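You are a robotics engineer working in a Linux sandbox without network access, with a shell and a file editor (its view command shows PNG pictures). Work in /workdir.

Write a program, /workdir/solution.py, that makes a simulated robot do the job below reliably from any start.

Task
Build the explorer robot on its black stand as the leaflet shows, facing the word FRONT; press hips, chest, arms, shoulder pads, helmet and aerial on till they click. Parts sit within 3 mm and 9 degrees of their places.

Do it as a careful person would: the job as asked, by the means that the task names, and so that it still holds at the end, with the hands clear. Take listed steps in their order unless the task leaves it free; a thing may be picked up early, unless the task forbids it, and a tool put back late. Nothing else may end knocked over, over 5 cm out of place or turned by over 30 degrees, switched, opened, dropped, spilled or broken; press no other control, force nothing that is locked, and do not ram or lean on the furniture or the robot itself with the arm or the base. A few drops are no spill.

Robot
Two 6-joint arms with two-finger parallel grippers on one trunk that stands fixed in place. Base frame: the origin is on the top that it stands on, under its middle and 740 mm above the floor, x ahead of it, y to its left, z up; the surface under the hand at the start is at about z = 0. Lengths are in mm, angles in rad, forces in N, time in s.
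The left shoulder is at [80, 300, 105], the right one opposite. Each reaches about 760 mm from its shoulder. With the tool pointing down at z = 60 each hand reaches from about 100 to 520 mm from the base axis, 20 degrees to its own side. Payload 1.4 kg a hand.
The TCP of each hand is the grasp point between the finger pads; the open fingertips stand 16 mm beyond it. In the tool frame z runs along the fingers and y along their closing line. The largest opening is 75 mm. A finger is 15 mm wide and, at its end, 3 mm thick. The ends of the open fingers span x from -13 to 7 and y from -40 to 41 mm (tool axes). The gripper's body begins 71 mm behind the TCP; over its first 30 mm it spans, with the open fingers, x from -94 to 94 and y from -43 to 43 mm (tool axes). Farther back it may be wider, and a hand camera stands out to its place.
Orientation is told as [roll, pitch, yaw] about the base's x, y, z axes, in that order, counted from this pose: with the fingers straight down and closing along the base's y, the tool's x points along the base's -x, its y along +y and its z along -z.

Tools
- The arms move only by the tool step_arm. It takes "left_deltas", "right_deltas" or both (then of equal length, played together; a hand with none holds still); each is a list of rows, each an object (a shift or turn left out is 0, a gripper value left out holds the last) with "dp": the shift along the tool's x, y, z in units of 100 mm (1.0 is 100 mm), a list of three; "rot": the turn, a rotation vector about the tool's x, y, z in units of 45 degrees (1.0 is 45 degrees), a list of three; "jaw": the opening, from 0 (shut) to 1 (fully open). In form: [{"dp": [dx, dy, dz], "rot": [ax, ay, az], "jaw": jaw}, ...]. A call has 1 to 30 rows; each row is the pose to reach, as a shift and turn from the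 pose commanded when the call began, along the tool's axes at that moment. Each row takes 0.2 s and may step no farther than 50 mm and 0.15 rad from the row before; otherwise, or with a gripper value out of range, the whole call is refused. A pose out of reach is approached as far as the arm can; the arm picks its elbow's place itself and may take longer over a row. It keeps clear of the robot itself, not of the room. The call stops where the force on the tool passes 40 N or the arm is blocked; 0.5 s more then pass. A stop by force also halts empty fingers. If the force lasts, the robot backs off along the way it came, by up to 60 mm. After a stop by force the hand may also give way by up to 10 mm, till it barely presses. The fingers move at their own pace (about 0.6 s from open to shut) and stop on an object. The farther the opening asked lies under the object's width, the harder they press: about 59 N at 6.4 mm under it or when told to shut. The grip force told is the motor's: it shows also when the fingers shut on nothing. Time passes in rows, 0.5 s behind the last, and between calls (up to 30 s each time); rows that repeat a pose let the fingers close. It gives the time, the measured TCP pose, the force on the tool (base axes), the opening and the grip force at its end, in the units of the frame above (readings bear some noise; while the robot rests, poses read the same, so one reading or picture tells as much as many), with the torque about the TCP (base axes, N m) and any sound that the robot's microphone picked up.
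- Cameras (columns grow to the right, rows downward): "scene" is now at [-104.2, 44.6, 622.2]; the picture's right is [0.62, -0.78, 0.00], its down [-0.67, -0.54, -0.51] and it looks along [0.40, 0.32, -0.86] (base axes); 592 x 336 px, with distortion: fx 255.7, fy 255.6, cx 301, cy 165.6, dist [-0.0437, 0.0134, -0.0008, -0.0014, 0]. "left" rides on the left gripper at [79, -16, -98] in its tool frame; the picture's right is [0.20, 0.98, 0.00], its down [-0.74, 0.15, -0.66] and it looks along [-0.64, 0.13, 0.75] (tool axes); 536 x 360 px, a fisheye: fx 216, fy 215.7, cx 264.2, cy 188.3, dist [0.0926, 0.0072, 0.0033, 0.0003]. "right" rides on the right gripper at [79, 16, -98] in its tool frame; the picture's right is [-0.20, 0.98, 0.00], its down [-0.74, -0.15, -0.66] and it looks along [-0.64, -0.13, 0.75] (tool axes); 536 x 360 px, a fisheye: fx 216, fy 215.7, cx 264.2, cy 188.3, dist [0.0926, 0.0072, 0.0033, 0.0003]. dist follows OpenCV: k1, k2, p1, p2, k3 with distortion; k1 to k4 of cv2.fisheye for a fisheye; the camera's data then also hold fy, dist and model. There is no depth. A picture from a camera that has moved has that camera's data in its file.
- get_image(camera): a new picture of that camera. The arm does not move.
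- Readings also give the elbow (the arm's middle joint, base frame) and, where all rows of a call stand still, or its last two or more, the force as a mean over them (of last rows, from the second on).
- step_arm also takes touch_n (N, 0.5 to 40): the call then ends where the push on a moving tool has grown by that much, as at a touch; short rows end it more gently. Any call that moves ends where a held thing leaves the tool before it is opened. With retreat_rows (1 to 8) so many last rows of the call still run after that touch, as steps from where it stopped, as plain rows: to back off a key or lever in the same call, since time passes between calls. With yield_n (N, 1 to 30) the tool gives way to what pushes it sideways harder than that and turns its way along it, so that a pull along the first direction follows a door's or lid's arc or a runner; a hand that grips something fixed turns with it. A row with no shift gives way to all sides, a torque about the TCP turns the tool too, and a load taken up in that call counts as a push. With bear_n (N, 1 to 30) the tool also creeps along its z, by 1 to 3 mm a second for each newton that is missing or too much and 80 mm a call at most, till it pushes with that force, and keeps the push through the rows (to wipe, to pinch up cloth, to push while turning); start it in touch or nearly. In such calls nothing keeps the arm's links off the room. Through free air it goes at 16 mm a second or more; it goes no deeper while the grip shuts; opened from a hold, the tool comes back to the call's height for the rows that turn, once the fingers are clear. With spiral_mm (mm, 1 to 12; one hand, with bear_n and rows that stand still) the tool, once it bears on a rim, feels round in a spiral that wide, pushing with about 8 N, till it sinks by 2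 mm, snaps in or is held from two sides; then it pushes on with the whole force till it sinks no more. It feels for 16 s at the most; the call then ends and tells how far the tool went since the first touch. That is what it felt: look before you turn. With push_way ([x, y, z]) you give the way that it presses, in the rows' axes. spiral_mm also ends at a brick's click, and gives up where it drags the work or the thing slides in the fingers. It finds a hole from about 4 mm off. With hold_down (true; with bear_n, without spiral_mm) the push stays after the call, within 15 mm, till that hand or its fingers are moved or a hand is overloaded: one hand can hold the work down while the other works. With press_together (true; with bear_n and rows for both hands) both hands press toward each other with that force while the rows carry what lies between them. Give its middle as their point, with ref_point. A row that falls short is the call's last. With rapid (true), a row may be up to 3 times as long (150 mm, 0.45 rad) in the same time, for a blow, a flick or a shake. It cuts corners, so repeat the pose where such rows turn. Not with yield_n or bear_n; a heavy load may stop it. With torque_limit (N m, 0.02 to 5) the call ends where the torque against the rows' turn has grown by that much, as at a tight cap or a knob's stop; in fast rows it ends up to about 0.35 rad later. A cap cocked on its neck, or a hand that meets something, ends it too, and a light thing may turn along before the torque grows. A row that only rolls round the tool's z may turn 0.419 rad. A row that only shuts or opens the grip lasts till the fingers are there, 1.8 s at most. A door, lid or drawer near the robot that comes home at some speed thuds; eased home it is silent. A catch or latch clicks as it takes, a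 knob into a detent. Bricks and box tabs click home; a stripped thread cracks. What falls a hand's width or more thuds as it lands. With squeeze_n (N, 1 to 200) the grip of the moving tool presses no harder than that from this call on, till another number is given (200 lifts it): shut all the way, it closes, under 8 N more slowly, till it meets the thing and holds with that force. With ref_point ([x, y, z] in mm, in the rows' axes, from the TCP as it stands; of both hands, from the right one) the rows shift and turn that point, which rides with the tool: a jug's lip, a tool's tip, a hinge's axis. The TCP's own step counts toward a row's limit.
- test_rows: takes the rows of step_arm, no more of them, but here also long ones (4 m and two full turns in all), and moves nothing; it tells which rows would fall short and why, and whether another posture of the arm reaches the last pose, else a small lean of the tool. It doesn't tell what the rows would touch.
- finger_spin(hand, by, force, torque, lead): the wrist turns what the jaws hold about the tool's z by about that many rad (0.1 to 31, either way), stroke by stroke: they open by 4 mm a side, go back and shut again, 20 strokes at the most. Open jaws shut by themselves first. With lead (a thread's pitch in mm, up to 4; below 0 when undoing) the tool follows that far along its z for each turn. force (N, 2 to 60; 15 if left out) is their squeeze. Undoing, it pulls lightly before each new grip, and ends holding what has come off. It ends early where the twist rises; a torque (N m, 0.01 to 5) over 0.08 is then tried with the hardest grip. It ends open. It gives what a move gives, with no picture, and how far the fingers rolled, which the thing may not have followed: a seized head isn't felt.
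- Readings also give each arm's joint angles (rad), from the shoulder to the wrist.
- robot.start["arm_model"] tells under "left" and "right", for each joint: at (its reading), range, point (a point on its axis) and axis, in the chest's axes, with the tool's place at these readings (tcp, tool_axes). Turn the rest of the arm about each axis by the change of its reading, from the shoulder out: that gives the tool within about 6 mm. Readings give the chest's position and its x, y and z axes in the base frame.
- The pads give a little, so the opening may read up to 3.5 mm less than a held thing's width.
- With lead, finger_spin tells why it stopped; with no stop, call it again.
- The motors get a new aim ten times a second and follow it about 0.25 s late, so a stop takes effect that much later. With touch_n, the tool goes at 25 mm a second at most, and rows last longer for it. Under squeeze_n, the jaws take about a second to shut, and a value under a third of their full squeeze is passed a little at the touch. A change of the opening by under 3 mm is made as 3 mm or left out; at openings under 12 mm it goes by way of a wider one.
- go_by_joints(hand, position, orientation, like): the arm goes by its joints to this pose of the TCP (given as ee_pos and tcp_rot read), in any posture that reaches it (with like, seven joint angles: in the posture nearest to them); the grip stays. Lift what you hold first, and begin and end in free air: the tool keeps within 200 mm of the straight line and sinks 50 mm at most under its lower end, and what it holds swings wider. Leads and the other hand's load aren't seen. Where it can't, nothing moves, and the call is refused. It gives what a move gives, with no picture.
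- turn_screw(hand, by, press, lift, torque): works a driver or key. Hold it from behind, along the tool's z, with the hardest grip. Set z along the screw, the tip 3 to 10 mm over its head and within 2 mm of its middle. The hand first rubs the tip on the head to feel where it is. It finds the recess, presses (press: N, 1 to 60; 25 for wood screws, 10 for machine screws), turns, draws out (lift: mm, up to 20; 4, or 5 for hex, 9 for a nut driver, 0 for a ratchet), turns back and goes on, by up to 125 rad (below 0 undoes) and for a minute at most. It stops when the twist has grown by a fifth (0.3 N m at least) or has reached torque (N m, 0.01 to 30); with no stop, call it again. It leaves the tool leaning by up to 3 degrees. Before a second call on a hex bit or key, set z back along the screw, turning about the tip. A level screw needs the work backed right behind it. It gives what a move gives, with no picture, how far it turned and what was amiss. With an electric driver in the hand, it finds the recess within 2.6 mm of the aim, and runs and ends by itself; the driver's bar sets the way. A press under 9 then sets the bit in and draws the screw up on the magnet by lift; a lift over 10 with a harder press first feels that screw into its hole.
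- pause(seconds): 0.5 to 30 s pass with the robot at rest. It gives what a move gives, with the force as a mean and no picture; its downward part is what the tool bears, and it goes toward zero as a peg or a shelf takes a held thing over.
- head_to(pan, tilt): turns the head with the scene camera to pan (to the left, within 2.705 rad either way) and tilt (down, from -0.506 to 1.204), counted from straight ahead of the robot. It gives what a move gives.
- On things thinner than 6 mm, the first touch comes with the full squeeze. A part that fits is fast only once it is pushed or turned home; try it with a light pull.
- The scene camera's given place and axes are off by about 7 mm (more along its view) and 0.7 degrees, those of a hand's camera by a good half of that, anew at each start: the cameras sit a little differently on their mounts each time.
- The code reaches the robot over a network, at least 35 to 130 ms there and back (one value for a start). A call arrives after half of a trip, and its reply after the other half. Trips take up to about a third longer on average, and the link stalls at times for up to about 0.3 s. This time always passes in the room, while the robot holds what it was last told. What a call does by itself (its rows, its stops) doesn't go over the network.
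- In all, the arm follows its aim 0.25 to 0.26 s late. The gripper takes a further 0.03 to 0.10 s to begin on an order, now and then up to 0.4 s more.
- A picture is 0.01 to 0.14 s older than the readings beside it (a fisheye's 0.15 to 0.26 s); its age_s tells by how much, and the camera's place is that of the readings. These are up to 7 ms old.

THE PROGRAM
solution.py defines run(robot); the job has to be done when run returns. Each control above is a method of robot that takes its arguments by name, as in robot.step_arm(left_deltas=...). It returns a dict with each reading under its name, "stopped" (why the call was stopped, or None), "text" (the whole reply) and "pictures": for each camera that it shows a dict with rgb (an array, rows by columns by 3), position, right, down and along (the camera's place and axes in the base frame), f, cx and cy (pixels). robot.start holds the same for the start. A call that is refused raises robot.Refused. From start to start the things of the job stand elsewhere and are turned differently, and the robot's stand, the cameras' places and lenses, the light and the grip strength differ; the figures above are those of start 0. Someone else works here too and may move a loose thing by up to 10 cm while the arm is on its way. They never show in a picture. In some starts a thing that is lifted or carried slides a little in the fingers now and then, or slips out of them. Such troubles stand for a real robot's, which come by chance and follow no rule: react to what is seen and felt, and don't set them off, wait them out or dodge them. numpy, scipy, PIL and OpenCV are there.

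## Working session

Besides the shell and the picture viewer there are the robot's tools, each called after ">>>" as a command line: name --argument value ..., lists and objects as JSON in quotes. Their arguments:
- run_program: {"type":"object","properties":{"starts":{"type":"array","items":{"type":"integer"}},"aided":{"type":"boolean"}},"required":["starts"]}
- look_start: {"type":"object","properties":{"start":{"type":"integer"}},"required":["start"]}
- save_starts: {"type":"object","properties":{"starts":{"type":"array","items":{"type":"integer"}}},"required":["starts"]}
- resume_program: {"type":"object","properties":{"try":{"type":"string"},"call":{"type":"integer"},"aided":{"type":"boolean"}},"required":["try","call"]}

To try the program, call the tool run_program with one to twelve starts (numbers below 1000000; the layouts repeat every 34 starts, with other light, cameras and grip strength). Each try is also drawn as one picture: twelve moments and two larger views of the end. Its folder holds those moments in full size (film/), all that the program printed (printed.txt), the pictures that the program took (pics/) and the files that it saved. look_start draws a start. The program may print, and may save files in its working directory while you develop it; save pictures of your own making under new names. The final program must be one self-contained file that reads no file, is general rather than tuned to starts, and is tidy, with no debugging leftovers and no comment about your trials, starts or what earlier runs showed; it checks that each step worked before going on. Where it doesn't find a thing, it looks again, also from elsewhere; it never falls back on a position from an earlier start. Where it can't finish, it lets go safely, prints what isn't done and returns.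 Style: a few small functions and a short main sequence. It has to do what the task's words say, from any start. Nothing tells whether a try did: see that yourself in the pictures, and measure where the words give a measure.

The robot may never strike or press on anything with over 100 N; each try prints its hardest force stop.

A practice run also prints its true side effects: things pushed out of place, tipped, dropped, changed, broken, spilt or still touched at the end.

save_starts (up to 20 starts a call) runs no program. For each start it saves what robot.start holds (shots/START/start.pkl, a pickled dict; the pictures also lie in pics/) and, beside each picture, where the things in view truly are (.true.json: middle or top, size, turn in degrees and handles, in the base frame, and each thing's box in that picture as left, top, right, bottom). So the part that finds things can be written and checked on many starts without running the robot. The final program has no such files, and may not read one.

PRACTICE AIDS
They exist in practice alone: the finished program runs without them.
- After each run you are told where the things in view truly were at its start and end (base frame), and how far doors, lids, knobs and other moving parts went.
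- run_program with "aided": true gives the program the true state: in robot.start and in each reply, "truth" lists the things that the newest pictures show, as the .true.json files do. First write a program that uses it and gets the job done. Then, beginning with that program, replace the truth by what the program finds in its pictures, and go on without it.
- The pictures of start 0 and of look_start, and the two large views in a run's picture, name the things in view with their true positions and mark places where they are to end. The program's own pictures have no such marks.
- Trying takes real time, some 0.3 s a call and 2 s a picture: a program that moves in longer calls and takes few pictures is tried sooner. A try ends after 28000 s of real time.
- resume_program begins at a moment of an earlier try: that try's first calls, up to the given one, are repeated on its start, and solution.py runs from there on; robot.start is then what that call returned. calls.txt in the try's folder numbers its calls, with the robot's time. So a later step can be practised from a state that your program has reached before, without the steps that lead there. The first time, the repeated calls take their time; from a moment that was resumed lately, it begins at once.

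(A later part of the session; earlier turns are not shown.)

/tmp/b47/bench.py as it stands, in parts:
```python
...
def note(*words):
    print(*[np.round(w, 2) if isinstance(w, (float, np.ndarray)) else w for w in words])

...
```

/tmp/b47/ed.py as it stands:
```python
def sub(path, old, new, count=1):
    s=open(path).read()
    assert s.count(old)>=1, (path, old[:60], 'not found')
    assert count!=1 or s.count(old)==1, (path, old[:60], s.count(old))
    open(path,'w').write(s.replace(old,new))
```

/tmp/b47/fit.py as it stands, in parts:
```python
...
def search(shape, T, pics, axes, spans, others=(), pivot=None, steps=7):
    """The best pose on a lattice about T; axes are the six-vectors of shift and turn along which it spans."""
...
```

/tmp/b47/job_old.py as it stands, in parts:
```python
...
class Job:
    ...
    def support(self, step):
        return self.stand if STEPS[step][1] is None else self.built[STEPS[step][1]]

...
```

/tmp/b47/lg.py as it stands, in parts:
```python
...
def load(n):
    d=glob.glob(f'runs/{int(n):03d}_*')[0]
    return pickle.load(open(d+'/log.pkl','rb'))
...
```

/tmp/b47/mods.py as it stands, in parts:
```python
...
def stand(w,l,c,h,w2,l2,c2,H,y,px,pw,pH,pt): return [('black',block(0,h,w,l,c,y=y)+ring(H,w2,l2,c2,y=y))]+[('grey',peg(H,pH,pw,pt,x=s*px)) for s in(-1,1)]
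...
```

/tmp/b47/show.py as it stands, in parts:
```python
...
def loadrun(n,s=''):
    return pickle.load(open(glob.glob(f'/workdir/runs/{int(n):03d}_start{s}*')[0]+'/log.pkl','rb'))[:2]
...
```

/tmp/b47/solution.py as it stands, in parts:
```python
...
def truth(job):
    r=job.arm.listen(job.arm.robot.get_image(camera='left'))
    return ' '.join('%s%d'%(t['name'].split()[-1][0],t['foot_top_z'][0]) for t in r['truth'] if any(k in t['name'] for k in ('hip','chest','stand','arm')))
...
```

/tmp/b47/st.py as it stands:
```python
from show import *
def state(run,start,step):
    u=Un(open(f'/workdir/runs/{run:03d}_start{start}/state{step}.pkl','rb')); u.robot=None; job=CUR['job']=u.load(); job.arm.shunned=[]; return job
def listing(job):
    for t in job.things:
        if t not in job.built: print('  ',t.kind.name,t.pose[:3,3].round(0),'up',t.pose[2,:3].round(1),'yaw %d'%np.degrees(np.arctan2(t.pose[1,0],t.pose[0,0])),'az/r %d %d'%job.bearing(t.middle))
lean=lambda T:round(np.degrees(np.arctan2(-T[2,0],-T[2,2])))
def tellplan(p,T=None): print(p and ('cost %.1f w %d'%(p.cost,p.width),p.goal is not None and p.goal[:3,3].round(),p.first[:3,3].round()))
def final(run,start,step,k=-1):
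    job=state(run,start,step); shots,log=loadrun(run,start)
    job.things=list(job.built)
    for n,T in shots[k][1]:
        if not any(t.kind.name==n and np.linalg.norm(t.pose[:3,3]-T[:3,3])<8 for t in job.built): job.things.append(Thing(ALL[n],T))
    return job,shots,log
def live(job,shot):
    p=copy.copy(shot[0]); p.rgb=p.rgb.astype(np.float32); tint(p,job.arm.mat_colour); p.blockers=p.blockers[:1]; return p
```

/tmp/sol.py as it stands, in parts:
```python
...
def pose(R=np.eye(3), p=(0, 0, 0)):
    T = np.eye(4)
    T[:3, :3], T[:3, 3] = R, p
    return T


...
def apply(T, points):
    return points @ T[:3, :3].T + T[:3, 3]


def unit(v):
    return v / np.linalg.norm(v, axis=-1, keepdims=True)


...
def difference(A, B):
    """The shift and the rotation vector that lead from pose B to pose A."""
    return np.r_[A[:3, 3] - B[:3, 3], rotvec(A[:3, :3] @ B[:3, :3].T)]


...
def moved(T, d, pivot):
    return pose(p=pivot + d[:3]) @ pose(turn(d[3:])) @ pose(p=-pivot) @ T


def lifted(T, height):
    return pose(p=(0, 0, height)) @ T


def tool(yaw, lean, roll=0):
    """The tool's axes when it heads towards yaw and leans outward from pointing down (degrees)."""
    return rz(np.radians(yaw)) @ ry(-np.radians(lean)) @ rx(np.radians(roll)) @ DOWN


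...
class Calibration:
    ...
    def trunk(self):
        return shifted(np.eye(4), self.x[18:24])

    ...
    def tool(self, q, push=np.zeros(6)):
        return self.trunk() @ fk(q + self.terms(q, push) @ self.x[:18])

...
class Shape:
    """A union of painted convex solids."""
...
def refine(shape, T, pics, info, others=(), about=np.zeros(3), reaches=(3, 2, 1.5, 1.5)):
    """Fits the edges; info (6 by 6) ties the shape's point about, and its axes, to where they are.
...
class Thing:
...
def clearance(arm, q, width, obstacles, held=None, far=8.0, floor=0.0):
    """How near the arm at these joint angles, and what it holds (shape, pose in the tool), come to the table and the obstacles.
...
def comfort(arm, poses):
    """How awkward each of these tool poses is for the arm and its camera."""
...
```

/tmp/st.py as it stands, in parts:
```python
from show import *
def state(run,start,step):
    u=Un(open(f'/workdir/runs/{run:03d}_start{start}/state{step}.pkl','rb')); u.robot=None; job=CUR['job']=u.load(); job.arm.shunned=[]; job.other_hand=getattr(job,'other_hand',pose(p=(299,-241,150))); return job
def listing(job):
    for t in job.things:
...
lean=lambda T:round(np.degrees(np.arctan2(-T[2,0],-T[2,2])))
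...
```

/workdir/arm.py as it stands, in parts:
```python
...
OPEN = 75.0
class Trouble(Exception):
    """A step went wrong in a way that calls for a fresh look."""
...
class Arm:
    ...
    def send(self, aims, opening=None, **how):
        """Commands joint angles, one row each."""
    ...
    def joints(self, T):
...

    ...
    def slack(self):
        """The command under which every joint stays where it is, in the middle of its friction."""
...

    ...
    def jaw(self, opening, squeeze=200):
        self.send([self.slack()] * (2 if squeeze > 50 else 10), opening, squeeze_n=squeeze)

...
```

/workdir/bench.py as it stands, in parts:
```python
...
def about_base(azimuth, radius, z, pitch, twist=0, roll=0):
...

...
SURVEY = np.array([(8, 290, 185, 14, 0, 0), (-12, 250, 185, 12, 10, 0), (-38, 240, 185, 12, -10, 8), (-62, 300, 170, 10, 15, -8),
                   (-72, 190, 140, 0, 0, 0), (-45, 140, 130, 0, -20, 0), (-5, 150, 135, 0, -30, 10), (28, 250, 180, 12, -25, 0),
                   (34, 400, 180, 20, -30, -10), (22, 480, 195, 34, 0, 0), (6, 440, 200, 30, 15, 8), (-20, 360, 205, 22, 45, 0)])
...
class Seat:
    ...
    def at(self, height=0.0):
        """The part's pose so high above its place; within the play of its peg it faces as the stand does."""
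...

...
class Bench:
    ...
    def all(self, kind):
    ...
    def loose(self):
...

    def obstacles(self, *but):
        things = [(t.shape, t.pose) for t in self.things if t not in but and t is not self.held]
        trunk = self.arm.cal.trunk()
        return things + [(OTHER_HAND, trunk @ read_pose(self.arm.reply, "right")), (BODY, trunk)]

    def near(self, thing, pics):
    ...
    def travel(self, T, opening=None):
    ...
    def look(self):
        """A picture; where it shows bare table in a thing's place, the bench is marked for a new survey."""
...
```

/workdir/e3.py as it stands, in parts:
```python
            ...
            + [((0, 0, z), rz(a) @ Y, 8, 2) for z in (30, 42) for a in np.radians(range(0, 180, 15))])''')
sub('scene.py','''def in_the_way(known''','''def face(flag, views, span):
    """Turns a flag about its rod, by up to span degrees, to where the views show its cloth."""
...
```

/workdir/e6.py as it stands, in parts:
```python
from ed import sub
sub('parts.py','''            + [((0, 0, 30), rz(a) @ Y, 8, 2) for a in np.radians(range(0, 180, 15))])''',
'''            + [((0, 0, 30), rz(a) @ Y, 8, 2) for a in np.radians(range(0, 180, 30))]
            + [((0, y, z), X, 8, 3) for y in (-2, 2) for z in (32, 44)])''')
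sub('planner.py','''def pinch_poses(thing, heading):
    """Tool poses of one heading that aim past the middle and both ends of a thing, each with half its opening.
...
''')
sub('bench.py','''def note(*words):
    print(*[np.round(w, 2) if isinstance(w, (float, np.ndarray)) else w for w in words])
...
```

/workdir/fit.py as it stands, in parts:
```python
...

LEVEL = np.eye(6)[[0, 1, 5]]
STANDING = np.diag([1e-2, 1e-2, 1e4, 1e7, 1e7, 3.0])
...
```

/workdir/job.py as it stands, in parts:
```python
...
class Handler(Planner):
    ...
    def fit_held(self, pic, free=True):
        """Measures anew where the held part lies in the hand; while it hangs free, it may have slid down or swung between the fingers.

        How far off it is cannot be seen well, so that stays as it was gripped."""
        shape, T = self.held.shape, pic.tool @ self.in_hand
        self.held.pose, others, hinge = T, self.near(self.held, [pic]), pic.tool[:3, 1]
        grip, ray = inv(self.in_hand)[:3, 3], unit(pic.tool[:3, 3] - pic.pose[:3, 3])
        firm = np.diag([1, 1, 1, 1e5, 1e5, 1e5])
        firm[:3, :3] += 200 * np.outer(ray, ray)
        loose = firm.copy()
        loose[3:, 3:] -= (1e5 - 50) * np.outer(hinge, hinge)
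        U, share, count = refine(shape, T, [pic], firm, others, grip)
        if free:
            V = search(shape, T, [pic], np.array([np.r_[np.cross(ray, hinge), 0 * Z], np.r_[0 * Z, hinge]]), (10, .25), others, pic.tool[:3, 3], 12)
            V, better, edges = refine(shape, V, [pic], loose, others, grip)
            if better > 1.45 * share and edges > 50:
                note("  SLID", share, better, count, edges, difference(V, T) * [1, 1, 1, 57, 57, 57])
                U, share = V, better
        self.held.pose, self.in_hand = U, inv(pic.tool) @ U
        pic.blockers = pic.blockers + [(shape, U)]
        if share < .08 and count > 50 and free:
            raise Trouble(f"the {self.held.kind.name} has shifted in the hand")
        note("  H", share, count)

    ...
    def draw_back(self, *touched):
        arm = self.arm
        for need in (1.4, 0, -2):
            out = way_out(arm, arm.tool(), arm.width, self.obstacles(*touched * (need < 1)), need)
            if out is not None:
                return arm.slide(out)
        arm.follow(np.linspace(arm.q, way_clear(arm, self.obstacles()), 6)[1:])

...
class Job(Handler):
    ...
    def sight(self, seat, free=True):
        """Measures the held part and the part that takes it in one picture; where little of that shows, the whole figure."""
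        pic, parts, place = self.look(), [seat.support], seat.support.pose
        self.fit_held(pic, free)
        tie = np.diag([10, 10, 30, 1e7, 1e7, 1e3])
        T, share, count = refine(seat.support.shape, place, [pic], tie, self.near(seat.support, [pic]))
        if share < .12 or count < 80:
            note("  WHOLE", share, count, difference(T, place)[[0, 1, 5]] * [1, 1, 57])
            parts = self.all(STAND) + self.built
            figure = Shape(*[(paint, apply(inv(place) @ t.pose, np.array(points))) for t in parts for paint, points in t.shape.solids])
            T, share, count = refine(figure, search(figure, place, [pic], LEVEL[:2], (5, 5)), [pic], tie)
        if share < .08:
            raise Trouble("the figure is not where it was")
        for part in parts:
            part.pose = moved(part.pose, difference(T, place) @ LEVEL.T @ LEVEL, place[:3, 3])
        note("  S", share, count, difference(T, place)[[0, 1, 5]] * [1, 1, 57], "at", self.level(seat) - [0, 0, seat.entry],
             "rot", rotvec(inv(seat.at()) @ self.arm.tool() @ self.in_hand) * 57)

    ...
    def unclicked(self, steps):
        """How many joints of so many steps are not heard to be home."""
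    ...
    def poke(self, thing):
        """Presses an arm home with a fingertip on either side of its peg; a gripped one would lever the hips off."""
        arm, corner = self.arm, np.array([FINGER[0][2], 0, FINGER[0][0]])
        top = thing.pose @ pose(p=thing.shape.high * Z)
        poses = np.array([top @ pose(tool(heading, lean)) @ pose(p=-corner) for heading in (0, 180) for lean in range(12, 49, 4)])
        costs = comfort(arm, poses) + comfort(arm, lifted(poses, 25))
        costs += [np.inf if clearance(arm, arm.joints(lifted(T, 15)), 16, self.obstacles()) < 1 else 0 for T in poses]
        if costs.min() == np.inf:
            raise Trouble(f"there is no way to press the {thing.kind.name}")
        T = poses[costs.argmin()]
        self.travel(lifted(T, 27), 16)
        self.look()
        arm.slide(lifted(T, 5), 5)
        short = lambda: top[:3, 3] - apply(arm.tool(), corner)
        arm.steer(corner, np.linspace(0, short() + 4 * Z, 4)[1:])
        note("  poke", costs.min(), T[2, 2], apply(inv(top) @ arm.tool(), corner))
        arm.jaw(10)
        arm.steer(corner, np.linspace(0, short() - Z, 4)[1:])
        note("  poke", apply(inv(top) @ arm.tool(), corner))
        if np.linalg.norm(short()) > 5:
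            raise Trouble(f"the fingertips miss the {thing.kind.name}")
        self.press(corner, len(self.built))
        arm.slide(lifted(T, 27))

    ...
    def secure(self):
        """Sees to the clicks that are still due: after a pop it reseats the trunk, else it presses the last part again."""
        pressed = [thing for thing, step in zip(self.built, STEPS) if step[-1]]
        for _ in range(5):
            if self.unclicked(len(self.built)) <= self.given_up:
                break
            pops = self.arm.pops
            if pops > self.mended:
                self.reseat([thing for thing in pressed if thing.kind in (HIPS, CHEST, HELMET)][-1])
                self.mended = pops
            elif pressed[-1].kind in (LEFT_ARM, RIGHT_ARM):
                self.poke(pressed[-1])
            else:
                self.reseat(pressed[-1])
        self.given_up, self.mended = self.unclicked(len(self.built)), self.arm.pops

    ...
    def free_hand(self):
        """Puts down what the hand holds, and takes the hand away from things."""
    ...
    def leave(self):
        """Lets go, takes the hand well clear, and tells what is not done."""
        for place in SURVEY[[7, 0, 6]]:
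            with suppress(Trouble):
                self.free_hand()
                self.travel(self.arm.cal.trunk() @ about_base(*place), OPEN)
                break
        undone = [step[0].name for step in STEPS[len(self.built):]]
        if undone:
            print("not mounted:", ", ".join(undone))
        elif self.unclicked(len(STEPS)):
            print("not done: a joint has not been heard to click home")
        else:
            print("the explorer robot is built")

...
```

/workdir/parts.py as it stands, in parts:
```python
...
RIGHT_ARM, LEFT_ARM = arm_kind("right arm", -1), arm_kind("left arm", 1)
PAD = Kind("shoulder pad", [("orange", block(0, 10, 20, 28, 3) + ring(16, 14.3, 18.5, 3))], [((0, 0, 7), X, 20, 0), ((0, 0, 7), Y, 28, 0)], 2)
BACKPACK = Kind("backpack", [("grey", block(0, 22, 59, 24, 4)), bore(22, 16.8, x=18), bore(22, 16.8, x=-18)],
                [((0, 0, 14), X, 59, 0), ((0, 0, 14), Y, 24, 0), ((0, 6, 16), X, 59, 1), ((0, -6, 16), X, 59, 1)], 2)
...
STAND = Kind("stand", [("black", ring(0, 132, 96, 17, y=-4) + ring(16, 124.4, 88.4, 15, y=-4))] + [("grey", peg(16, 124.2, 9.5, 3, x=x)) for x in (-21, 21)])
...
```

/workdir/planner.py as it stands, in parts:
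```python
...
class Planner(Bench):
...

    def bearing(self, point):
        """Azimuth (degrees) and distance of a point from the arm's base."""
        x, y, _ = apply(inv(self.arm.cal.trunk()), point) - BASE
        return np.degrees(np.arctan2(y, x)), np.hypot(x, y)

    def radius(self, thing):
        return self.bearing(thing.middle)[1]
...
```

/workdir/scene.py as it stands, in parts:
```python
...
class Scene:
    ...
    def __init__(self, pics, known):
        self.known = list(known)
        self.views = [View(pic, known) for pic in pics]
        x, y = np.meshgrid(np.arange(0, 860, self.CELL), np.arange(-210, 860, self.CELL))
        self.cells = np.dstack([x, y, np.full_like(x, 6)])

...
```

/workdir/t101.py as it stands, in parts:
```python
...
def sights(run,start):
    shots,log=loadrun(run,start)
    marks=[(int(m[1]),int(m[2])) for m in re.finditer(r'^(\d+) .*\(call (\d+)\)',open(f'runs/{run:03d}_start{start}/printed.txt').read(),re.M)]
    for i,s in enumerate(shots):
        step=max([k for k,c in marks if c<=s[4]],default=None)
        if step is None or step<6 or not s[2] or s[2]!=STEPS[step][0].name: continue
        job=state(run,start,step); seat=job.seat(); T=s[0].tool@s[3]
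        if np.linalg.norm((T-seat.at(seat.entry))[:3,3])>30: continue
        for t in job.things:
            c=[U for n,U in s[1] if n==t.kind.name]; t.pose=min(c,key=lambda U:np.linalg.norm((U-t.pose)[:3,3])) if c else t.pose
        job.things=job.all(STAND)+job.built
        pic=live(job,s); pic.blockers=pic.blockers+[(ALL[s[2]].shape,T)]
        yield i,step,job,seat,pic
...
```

```bash
cd /workdir && sed -i 's/if step is None or step<6 or/if step is None or/' t101.py && cat > t103.py <<'E'
from t101 import *
out=[]
for a in sys.argv[1:]:
    run,start=map(int,a.split(':')); shots,log=loadrun(run,start); by={}
    try:
        for i,step,job,seat,pic in sights(run,start): by.setdefault(step,[]).append((i,job,seat,pic))
    except Exception as e: print(a,repr(e)); continue
    for step,v in by.items():
        # last run of consecutive shots
        k=len(v)-1
        while k and v[k-1][0]==v[k][0]-1: k-=1
        v=v[k:]
        if len(v)<3 or v[-1][0]+1>=len(shots): continue
        i,job,seat,pic=v[-1]; Hend=shots[i+1][3]; kind=seat.kind
        sup=min([U for n,U in shots[i+1][1] if n==seat.support.kind.name],key=lambda U:np.linalg.norm((U-seat.support.pose)[:3,3])); seat.support.pose=sup
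        end=apply(inv(seat.at())@pic.tool@Hend,kind.mouth)-kind.mouth-[0,0,seat.entry]
        if not -22<end[2]<-4: continue
        res=[]
        for tie in (200,8,3,1):
            c=np.zeros(3)
            for j,jb,st,p in v[:2]:
                q=copy.copy(p); q.blockers=p.blockers[:1]; H=pose(p=c)@shots[j+1][3]; T=q.tool@H
                grip,ray=inv(H)[:3,3],unit(q.tool[:3,3]-q.pose[:3,3]); info=np.diag([1,1,1,1e5,1e5,1e5.__float__()]); info[:3,:3]+=(tie-1)*np.outer(ray,ray)
                U=refine(kind.shape,T,[q],info,jb.near(Thing(kind,T),[q]),grip)[0]
                c=c+(inv(q.tool)@U-H)[:3,3]
            e=apply(inv(seat.at())@pic.tool@pose(p=c)@Hend,kind.mouth)-kind.mouth
            res.append(e[:2])
        r=(inv(seat.at())@pic.tool)[:2,2]; r=unit(r)
        out.append((kind.name,a,[float(e@r) for e in res]))
pickle.dump(out,open('/tmp/t103_%s.pkl'%sys.argv[1],'wb'))
E
(python3 t103.py 53:18 52:14 54:20 53:15 51:9 51:10 52:9 > /tmp/a.txt &  python3 t103.py 54:21 52:13 51:12 51:0 53:17 52:12 > /tmp/b.txt; wait); cat /tmp/a.txt /tmp/b.txt; python3 - <<'E'
import pickle,glob,numpy as np
np.set_printoptions(precision=2,suppress=True)
o=sum([pickle.load(open(f,'rb')) for f in glob.glob('/tmp/t103_*.pkl')],[])
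for k in dict.fromkeys(x[0] for x in o):
    A=np.array([x[2] for x in o if x[0]==k]); print('%-13s'%k,len(A),'mean',A.mean(0),'sd',A.std(0),'max',np.abs(A).max(0))
E
```

```text
boot          26 mean [-0.24 -0.15 -0.03  0.12] sd [0.54 0.48 0.43 0.4 ] max [1.24 1.1  0.95 0.88]
shin          26 mean [0.55 0.55 0.54 0.54] sd [0.46 0.41 0.36 0.31] max [1.31 1.28 1.26 1.26]
thigh         26 mean [-0.08 -0.01  0.08  0.27] sd [0.34 0.33 0.32 0.33] max [1.03 1.04 1.06 1.22]
hips          11 mean [0.67 0.56 0.43 0.28] sd [0.42 0.37 0.3  0.25] max [1.22 1.08 0.85 0.62]
waist         11 mean [-0.12 -0.03  0.14  0.62] sd [0.56 0.54 0.5  0.38] max [1.31 1.32 1.35 1.41]
chest         11 mean [-0.92 -0.72 -0.48 -0.11] sd [0.82 0.73 0.58 0.23] max [2.34 2.2  1.79 0.51]
right arm     8 mean [1.21 1.23 1.24 1.27] sd [0.98 1.   1.03 1.07] max [3.64 3.68 3.72 3.74]
left arm      7 mean [1.99 1.89 1.74 1.47] sd [1.28 1.33 1.4  1.51] max [4.4  4.26 4.04 3.74]
shoulder pad  13 mean [0.36 0.43 0.54 0.82] sd [0.77 0.76 0.75 0.7 ] max [1.6  1.63 1.68 1.78]
backpack      4 mean [-0.63 -0.55 -0.44 -0.26] sd [0.18 0.19 0.2  0.24] max [0.88 0.81 0.72 0.62]
tank          8 mean [-0.26 -0.2  -0.11  0.14] sd [0.8  0.8  0.79 0.78] max [1.92 1.85 1.74 1.41]
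helmet        4 mean [-0.43 -0.37 -0.3  -0.18] sd [0.38 0.38 0.37 0.36] max [0.75 0.71 0.65 0.53]
aerial        4 mean [2.26 2.25 2.24 2.2 ] sd [1.85 1.85 1.85 1.88] max [5.09 5.07 5.04 4.95]
lantern       2 mean [-0.27 -0.28 -0.29 -0.32] sd [0.09 0.1  0.1  0.12] max [0.36 0.38 0.39 0.45]
flag          2 mean [-1.41 -1.43 -1.47 -1.59] sd [0.04 0.04 0.04 0.03] max [1.44 1.47 1.5  1.62]
```

```bash
cd /workdir && python3 - <<'E'
from ed import sub
sub('job.py','''        poses = np.array([top @ pose(tool(heading, lean)) @ pose(p=-corner) for heading in (0, 180) for lean in range(12, 49, 4)])
        costs = comfort(arm, poses) + comfort(arm, lifted(poses, 25))
''','''        poses = np.array([top @ pose(tool(heading, lean)) @ pose(p=-corner) for heading in (0, 90, 180, 270) for lean in range(12, 49, 4)])
        costs = comfort(arm, poses) + comfort(arm, lifted(poses, 25)) + 8 * np.abs(poses[:, :3, 1] @ top[:3, 0])
''')
sub('parts.py','''[((0, 0, 7), X, 20, 0), ((0, 0, 7), Y, 28, 0)], 2)''','''
           [((0, 0, 7), X, 20, 0), ((0, 0, 7), Y, 28, 0), ((0, 0, 13), X, 20, 8)], 2)''')
sub('parts.py','''18.5, 3))], 
''','''18.5, 3))],
''')
sub('arm.py','''        self.send([self.slack()] * (2 if squeeze > 50 else 10), opening, squeeze_n=squeeze)''','''        """Moves the fingers with the joints slack; a stretched arm keeps its command, as a new one would move it."""
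        self.send([self.slack() if self.q[2] > 1 else self.aim] * (2 if squeeze > 50 else 10), opening, squeeze_n=squeeze)''')
sub('job.py','''        """Measures anew where the held part lies in the hand; while it hangs free, it may have slid down or swung between the fingers.

        How far off it is cannot be seen well, so that stays as it was gripped."""''','''        """Measures anew where the held part lies in the hand; while it hangs free, it may have slid down or swung between the fingers."""''')
sub('job.py','''        firm[:3, :3] += 200 * np.outer(ray, ray)''','''        firm[:3, :3] += (1.5 if free else 200) * np.outer(ray, ray)''')
sub('job.py','''        loose[3:, 3:] -= (1e5 - 50) * np.outer(hinge, hinge)''','''        loose[:3, :3] += 200 * np.outer(ray, ray)
        loose[3:, 3:] -= (1e5 - 50) * np.outer(hinge, hinge)''')
sub('job.py','''        pic, parts, place = self.look(), [seat.support], seat.support.pose
        self.fit_held(pic, free)
        tie = np.diag([10, 10, 30, 1e7, 1e7, 1e3])
        T, share, count = refine(seat.support.shape, place, [pic], tie, self.near(seat.support, [pic]))
        if share < .12 or count < 80:
            note("  WHOLE", share, count, difference(T, place)[[0, 1, 5]] * [1, 1, 57])
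            parts = self.all(STAND) + self.built
            figure = Shape(*[(paint, apply(inv(place) @ t.pose, np.array(points))) for t in parts for paint, points in t.shape.solids])
            T, share, count = refine(figure, search(figure, place, [pic], LEVEL[:2], (5, 5)), [pic], tie)
        if share < .08:
            raise Trouble("the figure is not where it was")
        for part in parts:
            part.pose = moved(part.pose, difference(T, place) @ LEVEL.T @ LEVEL, place[:3, 3])
        note("  S", share, count, difference(T, place)[[0, 1, 5]] * [1, 1, 57], "at",''','''        pic, parts, place = self.look(), [seat.support], seat.support.pose
        self.fit_held(pic, free)
        T, share, count = locate(seat.support.shape, place, pic, seat.at()[:3, 3], self.near(seat.support, [pic]))
        if share < .12 or count < (40 if share > .28 else 80):
            note("  WHOLE", share, count, difference(T, place)[[0, 1, 2, 5]] * [1, 1, 1, 57])
            parts = self.all(STAND) + self.built
            figure = Shape(*[(paint, apply(inv(place) @ t.pose, np.array(points))) for t in parts for paint, points in t.shape.solids])
            T, share, count = locate(figure, place, pic, seat.at()[:3, 3])
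        if share < .08:
            raise Trouble("the figure is not where it was")
        for part in parts:
            part.pose = moved(part.pose, difference(T, place) @ LEVEL.T @ LEVEL, place[:3, 3])
        self.arm.fix = lifted(self.arm.fix, place[2, 3] - T[2, 3])
        note("  S", share, count, difference(T, place)[[0, 1, 2, 5]] * [1, 1, 1, 57], "at",''')
sub('fit.py','''LEVEL = np.eye(6)''','''def locate(shape, T, pic, point, others=()):
    """Like refine, for an upright shape that may seem some millimetres off across the line of sight to a point."""
    ray, tie = unit(point - pic.pose[:3, 3]), np.diag([10, 10, 30, 1e7, 1e7, 1e3])
    side = unit(np.cross(ray, Z))
    far = search(shape, T, [pic], np.pad([side, np.cross(side, ray)], ((0, 0), (0, 3))), (4, 4), others)
    near, far = (refine(shape, U, [pic], tie, others) for U in (T, far))
    return far if far[1] > 1.25 * near[1] else near

LEVEL = np.eye(6)''')
sub('job.py','''        for place in SURVEY[[7, 0, 6]]:
            with suppress(Trouble):
                self.free_hand()
                self.travel(self.arm.cal.trunk() @ about_base(*place), OPEN)
                break''','''        room = lambda T: clearance(self.arm, self.arm.joints(T), OPEN, self.obstacles(), far=70)
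        for T in sorted((self.arm.cal.trunk() @ about_base(*place) for place in SURVEY), key=room, reverse=True)[:4]:
            with suppress(Trouble):
                self.free_hand()
                self.travel(T, OPEN)
                break''')
sub('bench.py','''        arm = self.arm
        nearer = lambda place: np.linalg.norm(about_base(*place)[:3, 3] - arm.tool()[:3, 3])
        for place in np.roll(SURVEY, -np.argmin([nearer(place) for place in SURVEY]), 0):''','''        arm, places = self.arm, SURVEY + np.eye(6)[0] * sum(self.bearing(stand.middle)[0] + 8 for stand in self.all(STAND))
        nearer = lambda place: np.linalg.norm(about_base(*place)[:3, 3] - arm.tool()[:3, 3])
        for place in np.roll(places, -np.argmin([nearer(place) for place in places]), 0):''')
b='''    def bearing(self, point):
        """Azimuth (degrees) and distance of a point from the arm's base."""
        x, y, _ = apply(inv(self.arm.cal.trunk()), point) - BASE
        return np.degrees(np.arctan2(y, x)), np.hypot(x, y)

'''
sub('planner.py',b,'')
sub('bench.py','    def obstacles(self, *but):',b+'    def obstacles(self, *but):')
E
python3 - <<'E'
import json,numpy as np
# helmet / aerial / arms in stand-local coordinates, mapped to layout 20
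R=lambda a:np.array([[np.cos(a),-np.sin(a)],[np.sin(a),np.cos(a)]])
P=[]
for n in range(8):
    for t in json.load(open(f'/workdir/runs/007_start{n}/truth.json')):
        if t['name'] in('leaflet',): continue
        p=R(np.radians(45))@(np.array(t['centre'][:2])-[429,250])+[331,480]; P.append((t['name'],*p))
A=np.array([p[1:] for p in P]); print(A.min(0),A.max(0)); print(np.hypot(*(A-[60,300]).T).max())
E
cd /workdir; python3 t99.py 54:20 4 -v | tail -32
```

```text
[ 101.8974029  -272.36161518] [519.79751058 909.21381618]
684.1794189047404
   right arm [165. 673.   0.] up [-0.  0.  1.] yaw -102 az/r 77 387
   flag [410. 122.   5.] up [-0.1  0.   1. ] yaw -92 az/r -29 405
   lantern [346. 124.   4.] up [ 0. -0.  1.] yaw -66 az/r -32 342
   helmet [341. 856.   0.] up [-0. -0.  1.] yaw -45 az/r 63 612
   4 thigh cost 1.0 w 26 lean 24 at [-0. -3. 25.] rel 0 yaw -2
   5 thigh cost 1.0 w 26 lean 28 at [-0. -4. 25.] rel 0 yaw -2
   6 move helmet [369. 281.] up [0. 0. 1.] cost 2.6 w 32 lean 36 36
   6 move aerial [253. 115.] up [0. 0. 1.] cost 1.5 w 16 lean 32 32
   6 hips cost 1.2 w 31.6 lean 28 at [ 1. -2. 18.] rel 0 yaw 88
   7 waist cost 6.1 w 26 lean 32 at [ 4. -0. 18.] rel 0 yaw 88
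   8 chest cost 2.9 w 38 lean 36 at [ 5. -2. 36.] rel 0 yaw 88
   9 right arm cost 4.1 w 18 lean 32 at [-17.   0.  65.] rel 0 yaw 88
    poke 0 [inf inf inf inf inf inf inf inf inf inf inf inf inf] [None, None, None, None, None, None, None, None, None, None, None, None, None]
    poke 180 [ inf  inf  inf  inf  inf  3.8  2.4  2.   2.4  3.6  5.3  7.2 10.2] [None, None, None, None, None, np.float64(5.8), np.float64(5.5), np.float64(5.0), np.float64(4.8), np.float64(5.3), np.float64(5.7), np.float64(5.9), np.float64(5.5)]
    poke 90 [inf inf inf inf 3.6 1.4 0.6 1.2 2.1 3.3 4.9 6.8 9.1] [None, None, None, None, np.float64(5.8), np.float64(5.8), np.float64(5.5), np.float64(5.0), np.float64(4.8), np.float64(5.3), np.float64(5.7), np.float64(5.8), np.float64(5.5)]
    poke 270 [inf inf inf inf inf inf inf inf inf inf inf inf inf] [None, None, None, None, None, None, None, None, None, None, None, None, None]
   10 move left arm [284. 354.] up [0. 0. 1.] cost 2.3 w 35 lean 12 12
   10 left arm cost 12.8 w 18 lean 44 at [24.  0. 46.] rel 0 yaw 88
    poke 0 [inf inf inf inf inf inf inf inf inf inf inf inf inf] [None, None, None, None, None, None, None, None, None, None, None, None, None]
    poke 180 [inf inf inf inf inf inf inf inf inf inf inf inf inf] [None, None, None, None, None, None, None, None, None, None, None, None, None]
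    poke 90 [inf inf inf inf 2.1 0.5 0.4 0.9 1.8 3.1 4.7 6.6 8.9] [None, None, None, None, np.float64(5.8), np.float64(5.8), np.float64(5.5), np.float64(5.0), np.float64(4.8), np.float64(5.3), np.float64(5.7), np.float64(5.8), np.float64(5.5)]
    poke 270 [inf inf inf inf inf inf inf inf inf inf inf inf inf] [None, None, None, None, None, None, None, None, None, None, None, None, None]
   11 shoulder pad cost 5.2 w 28 lean 32 at [ 2. -0. 18.] rel 0 yaw 88
   12 shoulder pad cost 16.1 w 20 lean 28 at [-0. -5. 23.] rel 0 yaw -2
   13 backpack cost 2.6 w 59 lean 20 at [ 0.  5. 19.] rel 0 yaw -2
   14 tank cost 1.4 w 16 lean 28 at [-0. -4. 39.] rel 0 yaw -2
   15 tank cost 1.1 w 16 lean 32 at [ 1. -4. 39.] rel 0 yaw 13
   16 helmet cost 1.7 w 32 lean 32 at [ 0. -4. 22.] rel 0 yaw -2
   17 aerial cost 13.1 w 47.8 lean 36 at [-0. -2. 27.] rel 0 yaw -2
   18 lantern cost -0.3 w 22 lean 28 at [ 1. -1. 58.] rel 0 yaw 28
   19 flag cost 4.9 w 8 lean 28 at [ 1. -1. 79.] rel 0 yaw 58
     flag turn 0 rel -150 cost 4.9 [ 1. -1. 79.]
```

```bash
cd /workdir && python3 - <<'E'
from ed import sub
sub('parts.py','((0, 0, 13), X, 20, 8)','((0, 0, 10.5), X, 20, 8)')
sub('scene.py','np.arange(-210, 860, self.CELL)','np.arange(-210, 960, self.CELL)')
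sub('job.py','''        """Presses an arm home with a fingertip on either side of its peg; a gripped one would lever the hips off."""
        arm, corner = self.arm, np.array([FINGER[0][2], 0, FINGER[0][0]])''','''        """Presses a pad home with the fingertips, or an arm with one on either side of its peg; a gripped arm would lever the hips off."""
        arm, corner, gap = self.arm, np.array([FINGER[0][2], 0, FINGER[0][0]]), 0 if thing.kind is PAD else 10''')
sub('job.py','''arm.joints(lifted(T, 15)), 16, self.obstacles())''','''arm.joints(lifted(T, 15)), gap + 6, self.obstacles())''')
sub('job.py','''self.travel(lifted(T, 27), 16)''','''self.travel(lifted(T, 27), gap + 6)''')
sub('job.py','''        arm.jaw(10)
''','''        arm.jaw(gap)
''')
sub('job.py','''        for _ in range(5):
            if self.unclicked(len(self.built)) <= self.given_up:''','''        for attempt in range(5):
            if self.unclicked(len(self.built)) <= self.given_up:''')
sub('job.py','''            elif pressed[-1].kind in (LEFT_ARM, RIGHT_ARM):''','''            elif pressed[-1].kind in (LEFT_ARM, RIGHT_ARM) or pressed[-1].kind is PAD and attempt % 2 == 0:''')
E
grep -l "w 47.8" runs/*/printed.txt; grep -h -A14 "w 47.8" runs/0[45]*/printed.txt | cut -c1-130 | head -60; python3 t99.py 54:20 12 -v | tail -10
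```

```text
runs/052_start14/printed.txt
runs/053_start18/printed.txt
  plan 13.853104 w 47.8 lean 36.0
  seen aerial 0.23 [-0.01 -0.72 -0.   -0.   -0.    0.06]
  gripped -1.4 share 0.36 in hand [-2.59 -0.01  2.09 -1.21 -0.6  -1.55]
  H 0.32 101.6
  S 0.4 119.1 [ 0.03  0.27 -0.64] at [-2.38 -1.8  16.27] rot [-0.69 -0.13  0.67]
  H 0.33 101.6
  S 0.38 104.3 [ 0.04  0.14 -0.11] at [ 0.46 -4.17  2.97] rot [-0.69 -0.27  0.44]
  engaged [-0.56  0.18 -6.46] [-1.08 -0.33 -6.67] [-0.5  0.8  0.6]
  H 0.31 101.6
  S 0.39 101.3 [0.05 0.07 0.01] at [-0.11  0.55 -6.5 ] rot [-1.49 -1.85  0.11]
  down [1.05 0.53 1.45] [2.3 0.5 1.6] rot [ 0.6   0.14 -0.2 ]
  press 45 [-0.9  0.4 32.1] 8 1
  mounted 0.39 [ 0.02  0.05 -0.19 -0.01 -0.   -0.84]
18 flag (call 800) wall 1266 cpu 173
step 19: the flag cannot be brought to its place
--
  plan 12.335419 w 47.8 lean 36.0
  seen aerial 0.19 [-0.44 -0.16  0.   -0.   -0.   -0.23]
  gripped -1.5 share 0.21 in hand [ 2.39 -0.2   2.43  1.14  0.5   1.27]
  H 0.34 101.0
  seen aerial 0.23 [ 1.6  -1.02  0.    0.    0.    0.32]
  plan 4.466957 w 18 lean 36.0
  seen right arm 0.22 [ 0.44  0.38 -0.   -0.   -0.    0.77]
  gripped -1.1 share 0.3 in hand [ 0.28  0.4   0.43  0.14 -0.45  0.13]
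  H 0.31 218.2
  S 0.25 302.4 [-0.09 -0.56 -0.38] at [-0.2  -1.09 18.37] rot [-0.39  2.75 -0.27]
  H 0.37 155.8
  S 0.27 373.6 [-0.37 -0.27  0.36] at [ 0.48 -3.3   4.37] rot [-0.47  2.75  0.24]
  engaged [-2.13 -1.32 -5.92] [ -2.48  -1.86 -10.18] [-2.3  0.4  1.6]
  H 0.25 56.6
  S 0.28 397.0 [-0.16  0.24  0.  ] at [-1.   -0.72 -9.68] rot [-2.77  1.19  0.1 ]
--
  plan 35.75648 w 47.8 lean 41.25
  seen aerial 0.24 [ 0.24 -0.13 -0.09 -0.24  0.12 -0.47]
step 18: the grip on the aerial is wrong

found 23 missing [] []
  plan 35.65396 w 47.8 lean -42.19
  seen aerial 0.26 [-0.27 -0.52  0.05  0.11  0.26 -1.85]
step 18: the grip on the aerial is wrong

found 23 missing [] []
  plan 27.778381 w 47.8 lean -14.59
  seen aerial 0.24 [ 0.13 -0.05  0.01 -0.47  0.06  0.35]
  gripped -1.5 share 0.32 in hand [ 0.76  0.29  0.32  0.39 -0.39  0.39]
  H 0.36 107.0
  WHOLE 0.1 151.6 [ 0.11  0.15 -1.6 ]
  S 0.12 444.6 [-5.01  5.24 -0.73] at [-0.51  6.25 19.26] rot [-0.33 -0.2   1.25]
  H 0.35 107.0
  S 0.12 132.5 [ 0.08  0.11 -1.14] at [ 2.24 -0.51  5.37] rot [-0.18 -0.25 -0.18]
  engaged [-1.46  4.99 -1.75] [-1.83  6.31 -2.28] [ 0.1 -1.5  2.1]
  H 0.36 107.0
  S 0.16 148.2 [ 0.06  0.09 -0.47] at [ 2.76 -1.67  5.26] rot [-0.04 -0.14 -0.25]
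  engaged [-2.45  4.57 -2.07] [-2.87  5.8  -1.89] [-0.8 -0.1  0.6]
  H 0.34 107.0
  WHOLE 0.02 142.5 [-0.01 -0.01  0.01]
  S 0.14 577.0 [-0.09 -2.21 -1.99] at [ 0.8  -2.88  5.98] rot [-0.01 -0.1   2.12]
   shoulder pad [237. 215.   0.] up [ 0. -0.  1.] yaw -50 az/r -27 201
   12 shoulder pad cost 18.4 w 20 lean 28 at [-0. -5. 21.] rel 0 yaw -2
   13 backpack cost 2.9 w 59 lean 20 at [ 0.  5. 19.] rel 0 yaw -2
   14 tank cost 1.4 w 16 lean 28 at [-0. -4. 39.] rel 0 yaw -2
   15 tank cost 1.0 w 16 lean 28 at [-0. -4. 39.] rel 0 yaw -2
   16 helmet cost 1.7 w 32 lean 32 at [ 0. -4. 22.] rel 0 yaw -2
   17 aerial cost 13.1 w 47.8 lean 36 at [-0. -2. 27.] rel 0 yaw -2
   18 lantern cost -0.4 w 22 lean 28 at [ 1. -1. 58.] rel 0 yaw 28
   19 flag cost 5.2 w 8 lean 32 at [ 1. -1. 79.] rel 0 yaw 58
     flag turn 0 rel -150 cost 5.2 [ 1. -1. 79.]
```

```bash
cd /workdir && python3 -c "import devrun" && python3 - <<'E'
from t101 import *
for i,step,job,seat,pic in sights(54,21):
    if step in (14,17,18):
        job.look=lambda:pic; pic.blockers=pic.blockers[:1]; shots=loadrun(54,21)[0]; job.held=Thing(seat.kind,np.eye(4)); job.in_hand=shots[i][3]; job.arm.q=pic.q; job.arm.fix=pic.tool@inv(job.arm.cal.tool(pic.q,job.arm.side*.01))
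        try: job.sight(seat)
        except Trouble as e: print(e)
E
```

```text
  H 0.23 77.2
  S 0.53 66.0 [-0.81  1.29 -1.28 -0.25] at [ 0.9   2.99 21.54] rot [-0.15  0.48 -0.22]
  H 0.14 77.2
  WHOLE 0.3 38.0 [-1.1   0.79 -1.68  1.24]
  S 0.08 822.1 [-1.13 -0.74 -0.57 -0.11] at [0.2  0.95 1.5 ] rot [-0.39  0.67  0.35]
  H 0.13 77.2
  WHOLE 0.31 33.0 [ 0.46  1.16 -0.45  0.29]
  S 0.19 990.8 [ 0.77  1.06 -0.2   0.17] at [  0.79  -1.91 -13.67] rot [-2.97 -1.92  0.03]
  H 0.29 74.5
  S 0.24 103.7 [ 0.41 -1.39 -1.56  0.13] at [ 1.51 -1.04 18.65] rot [ 0.15 -0.9  -0.42]
  H 0.28 74.5
  WHOLE 0.08 122.9 [ 2.29 -0.2   3.74  0.97]
the figure is not where it was
  H 0.3 76.8
  S 0.22 117.4 [ 0.07 -0.05 -0.01  0.23] at [ 2.06  1.59 18.85] rot [ 0.29 -0.8  -0.61]
  H 0.3 76.8
  S 0.2 119.7 [ 0.55 -0.18  0.52  0.14] at [ 0.78 -1.29  3.63] rot [-0.14 -0.64 -0.11]
  H 0.29 76.8
  S 0.17 94.8 [ 0.13 -0.02  0.02  0.62] at [-2.75 -0.52 -6.96] rot [-2.81 -1.02  0.08]
  H 0.23 88.4
  S 0.21 150.4 [ 0.52  2.79 -0.06  0.4 ] at [ 2.51  3.27 18.68] rot [-0.07  0.01 -0.3 ]
  H 0.28 87.4
  S 0.18 147.4 [-0.06 -0.07 -0.01  0.03] at [ 1.83 -2.63  5.41] rot [-0.36 -0.24 -0.25]
  H 0.24 86.4
  S 0.21 156.6 [-0.03 -0.03 -0.01 -0.05] at [  0.44  -0.21 -15.34] rot [-4.04 -2.82 -0.35]
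```

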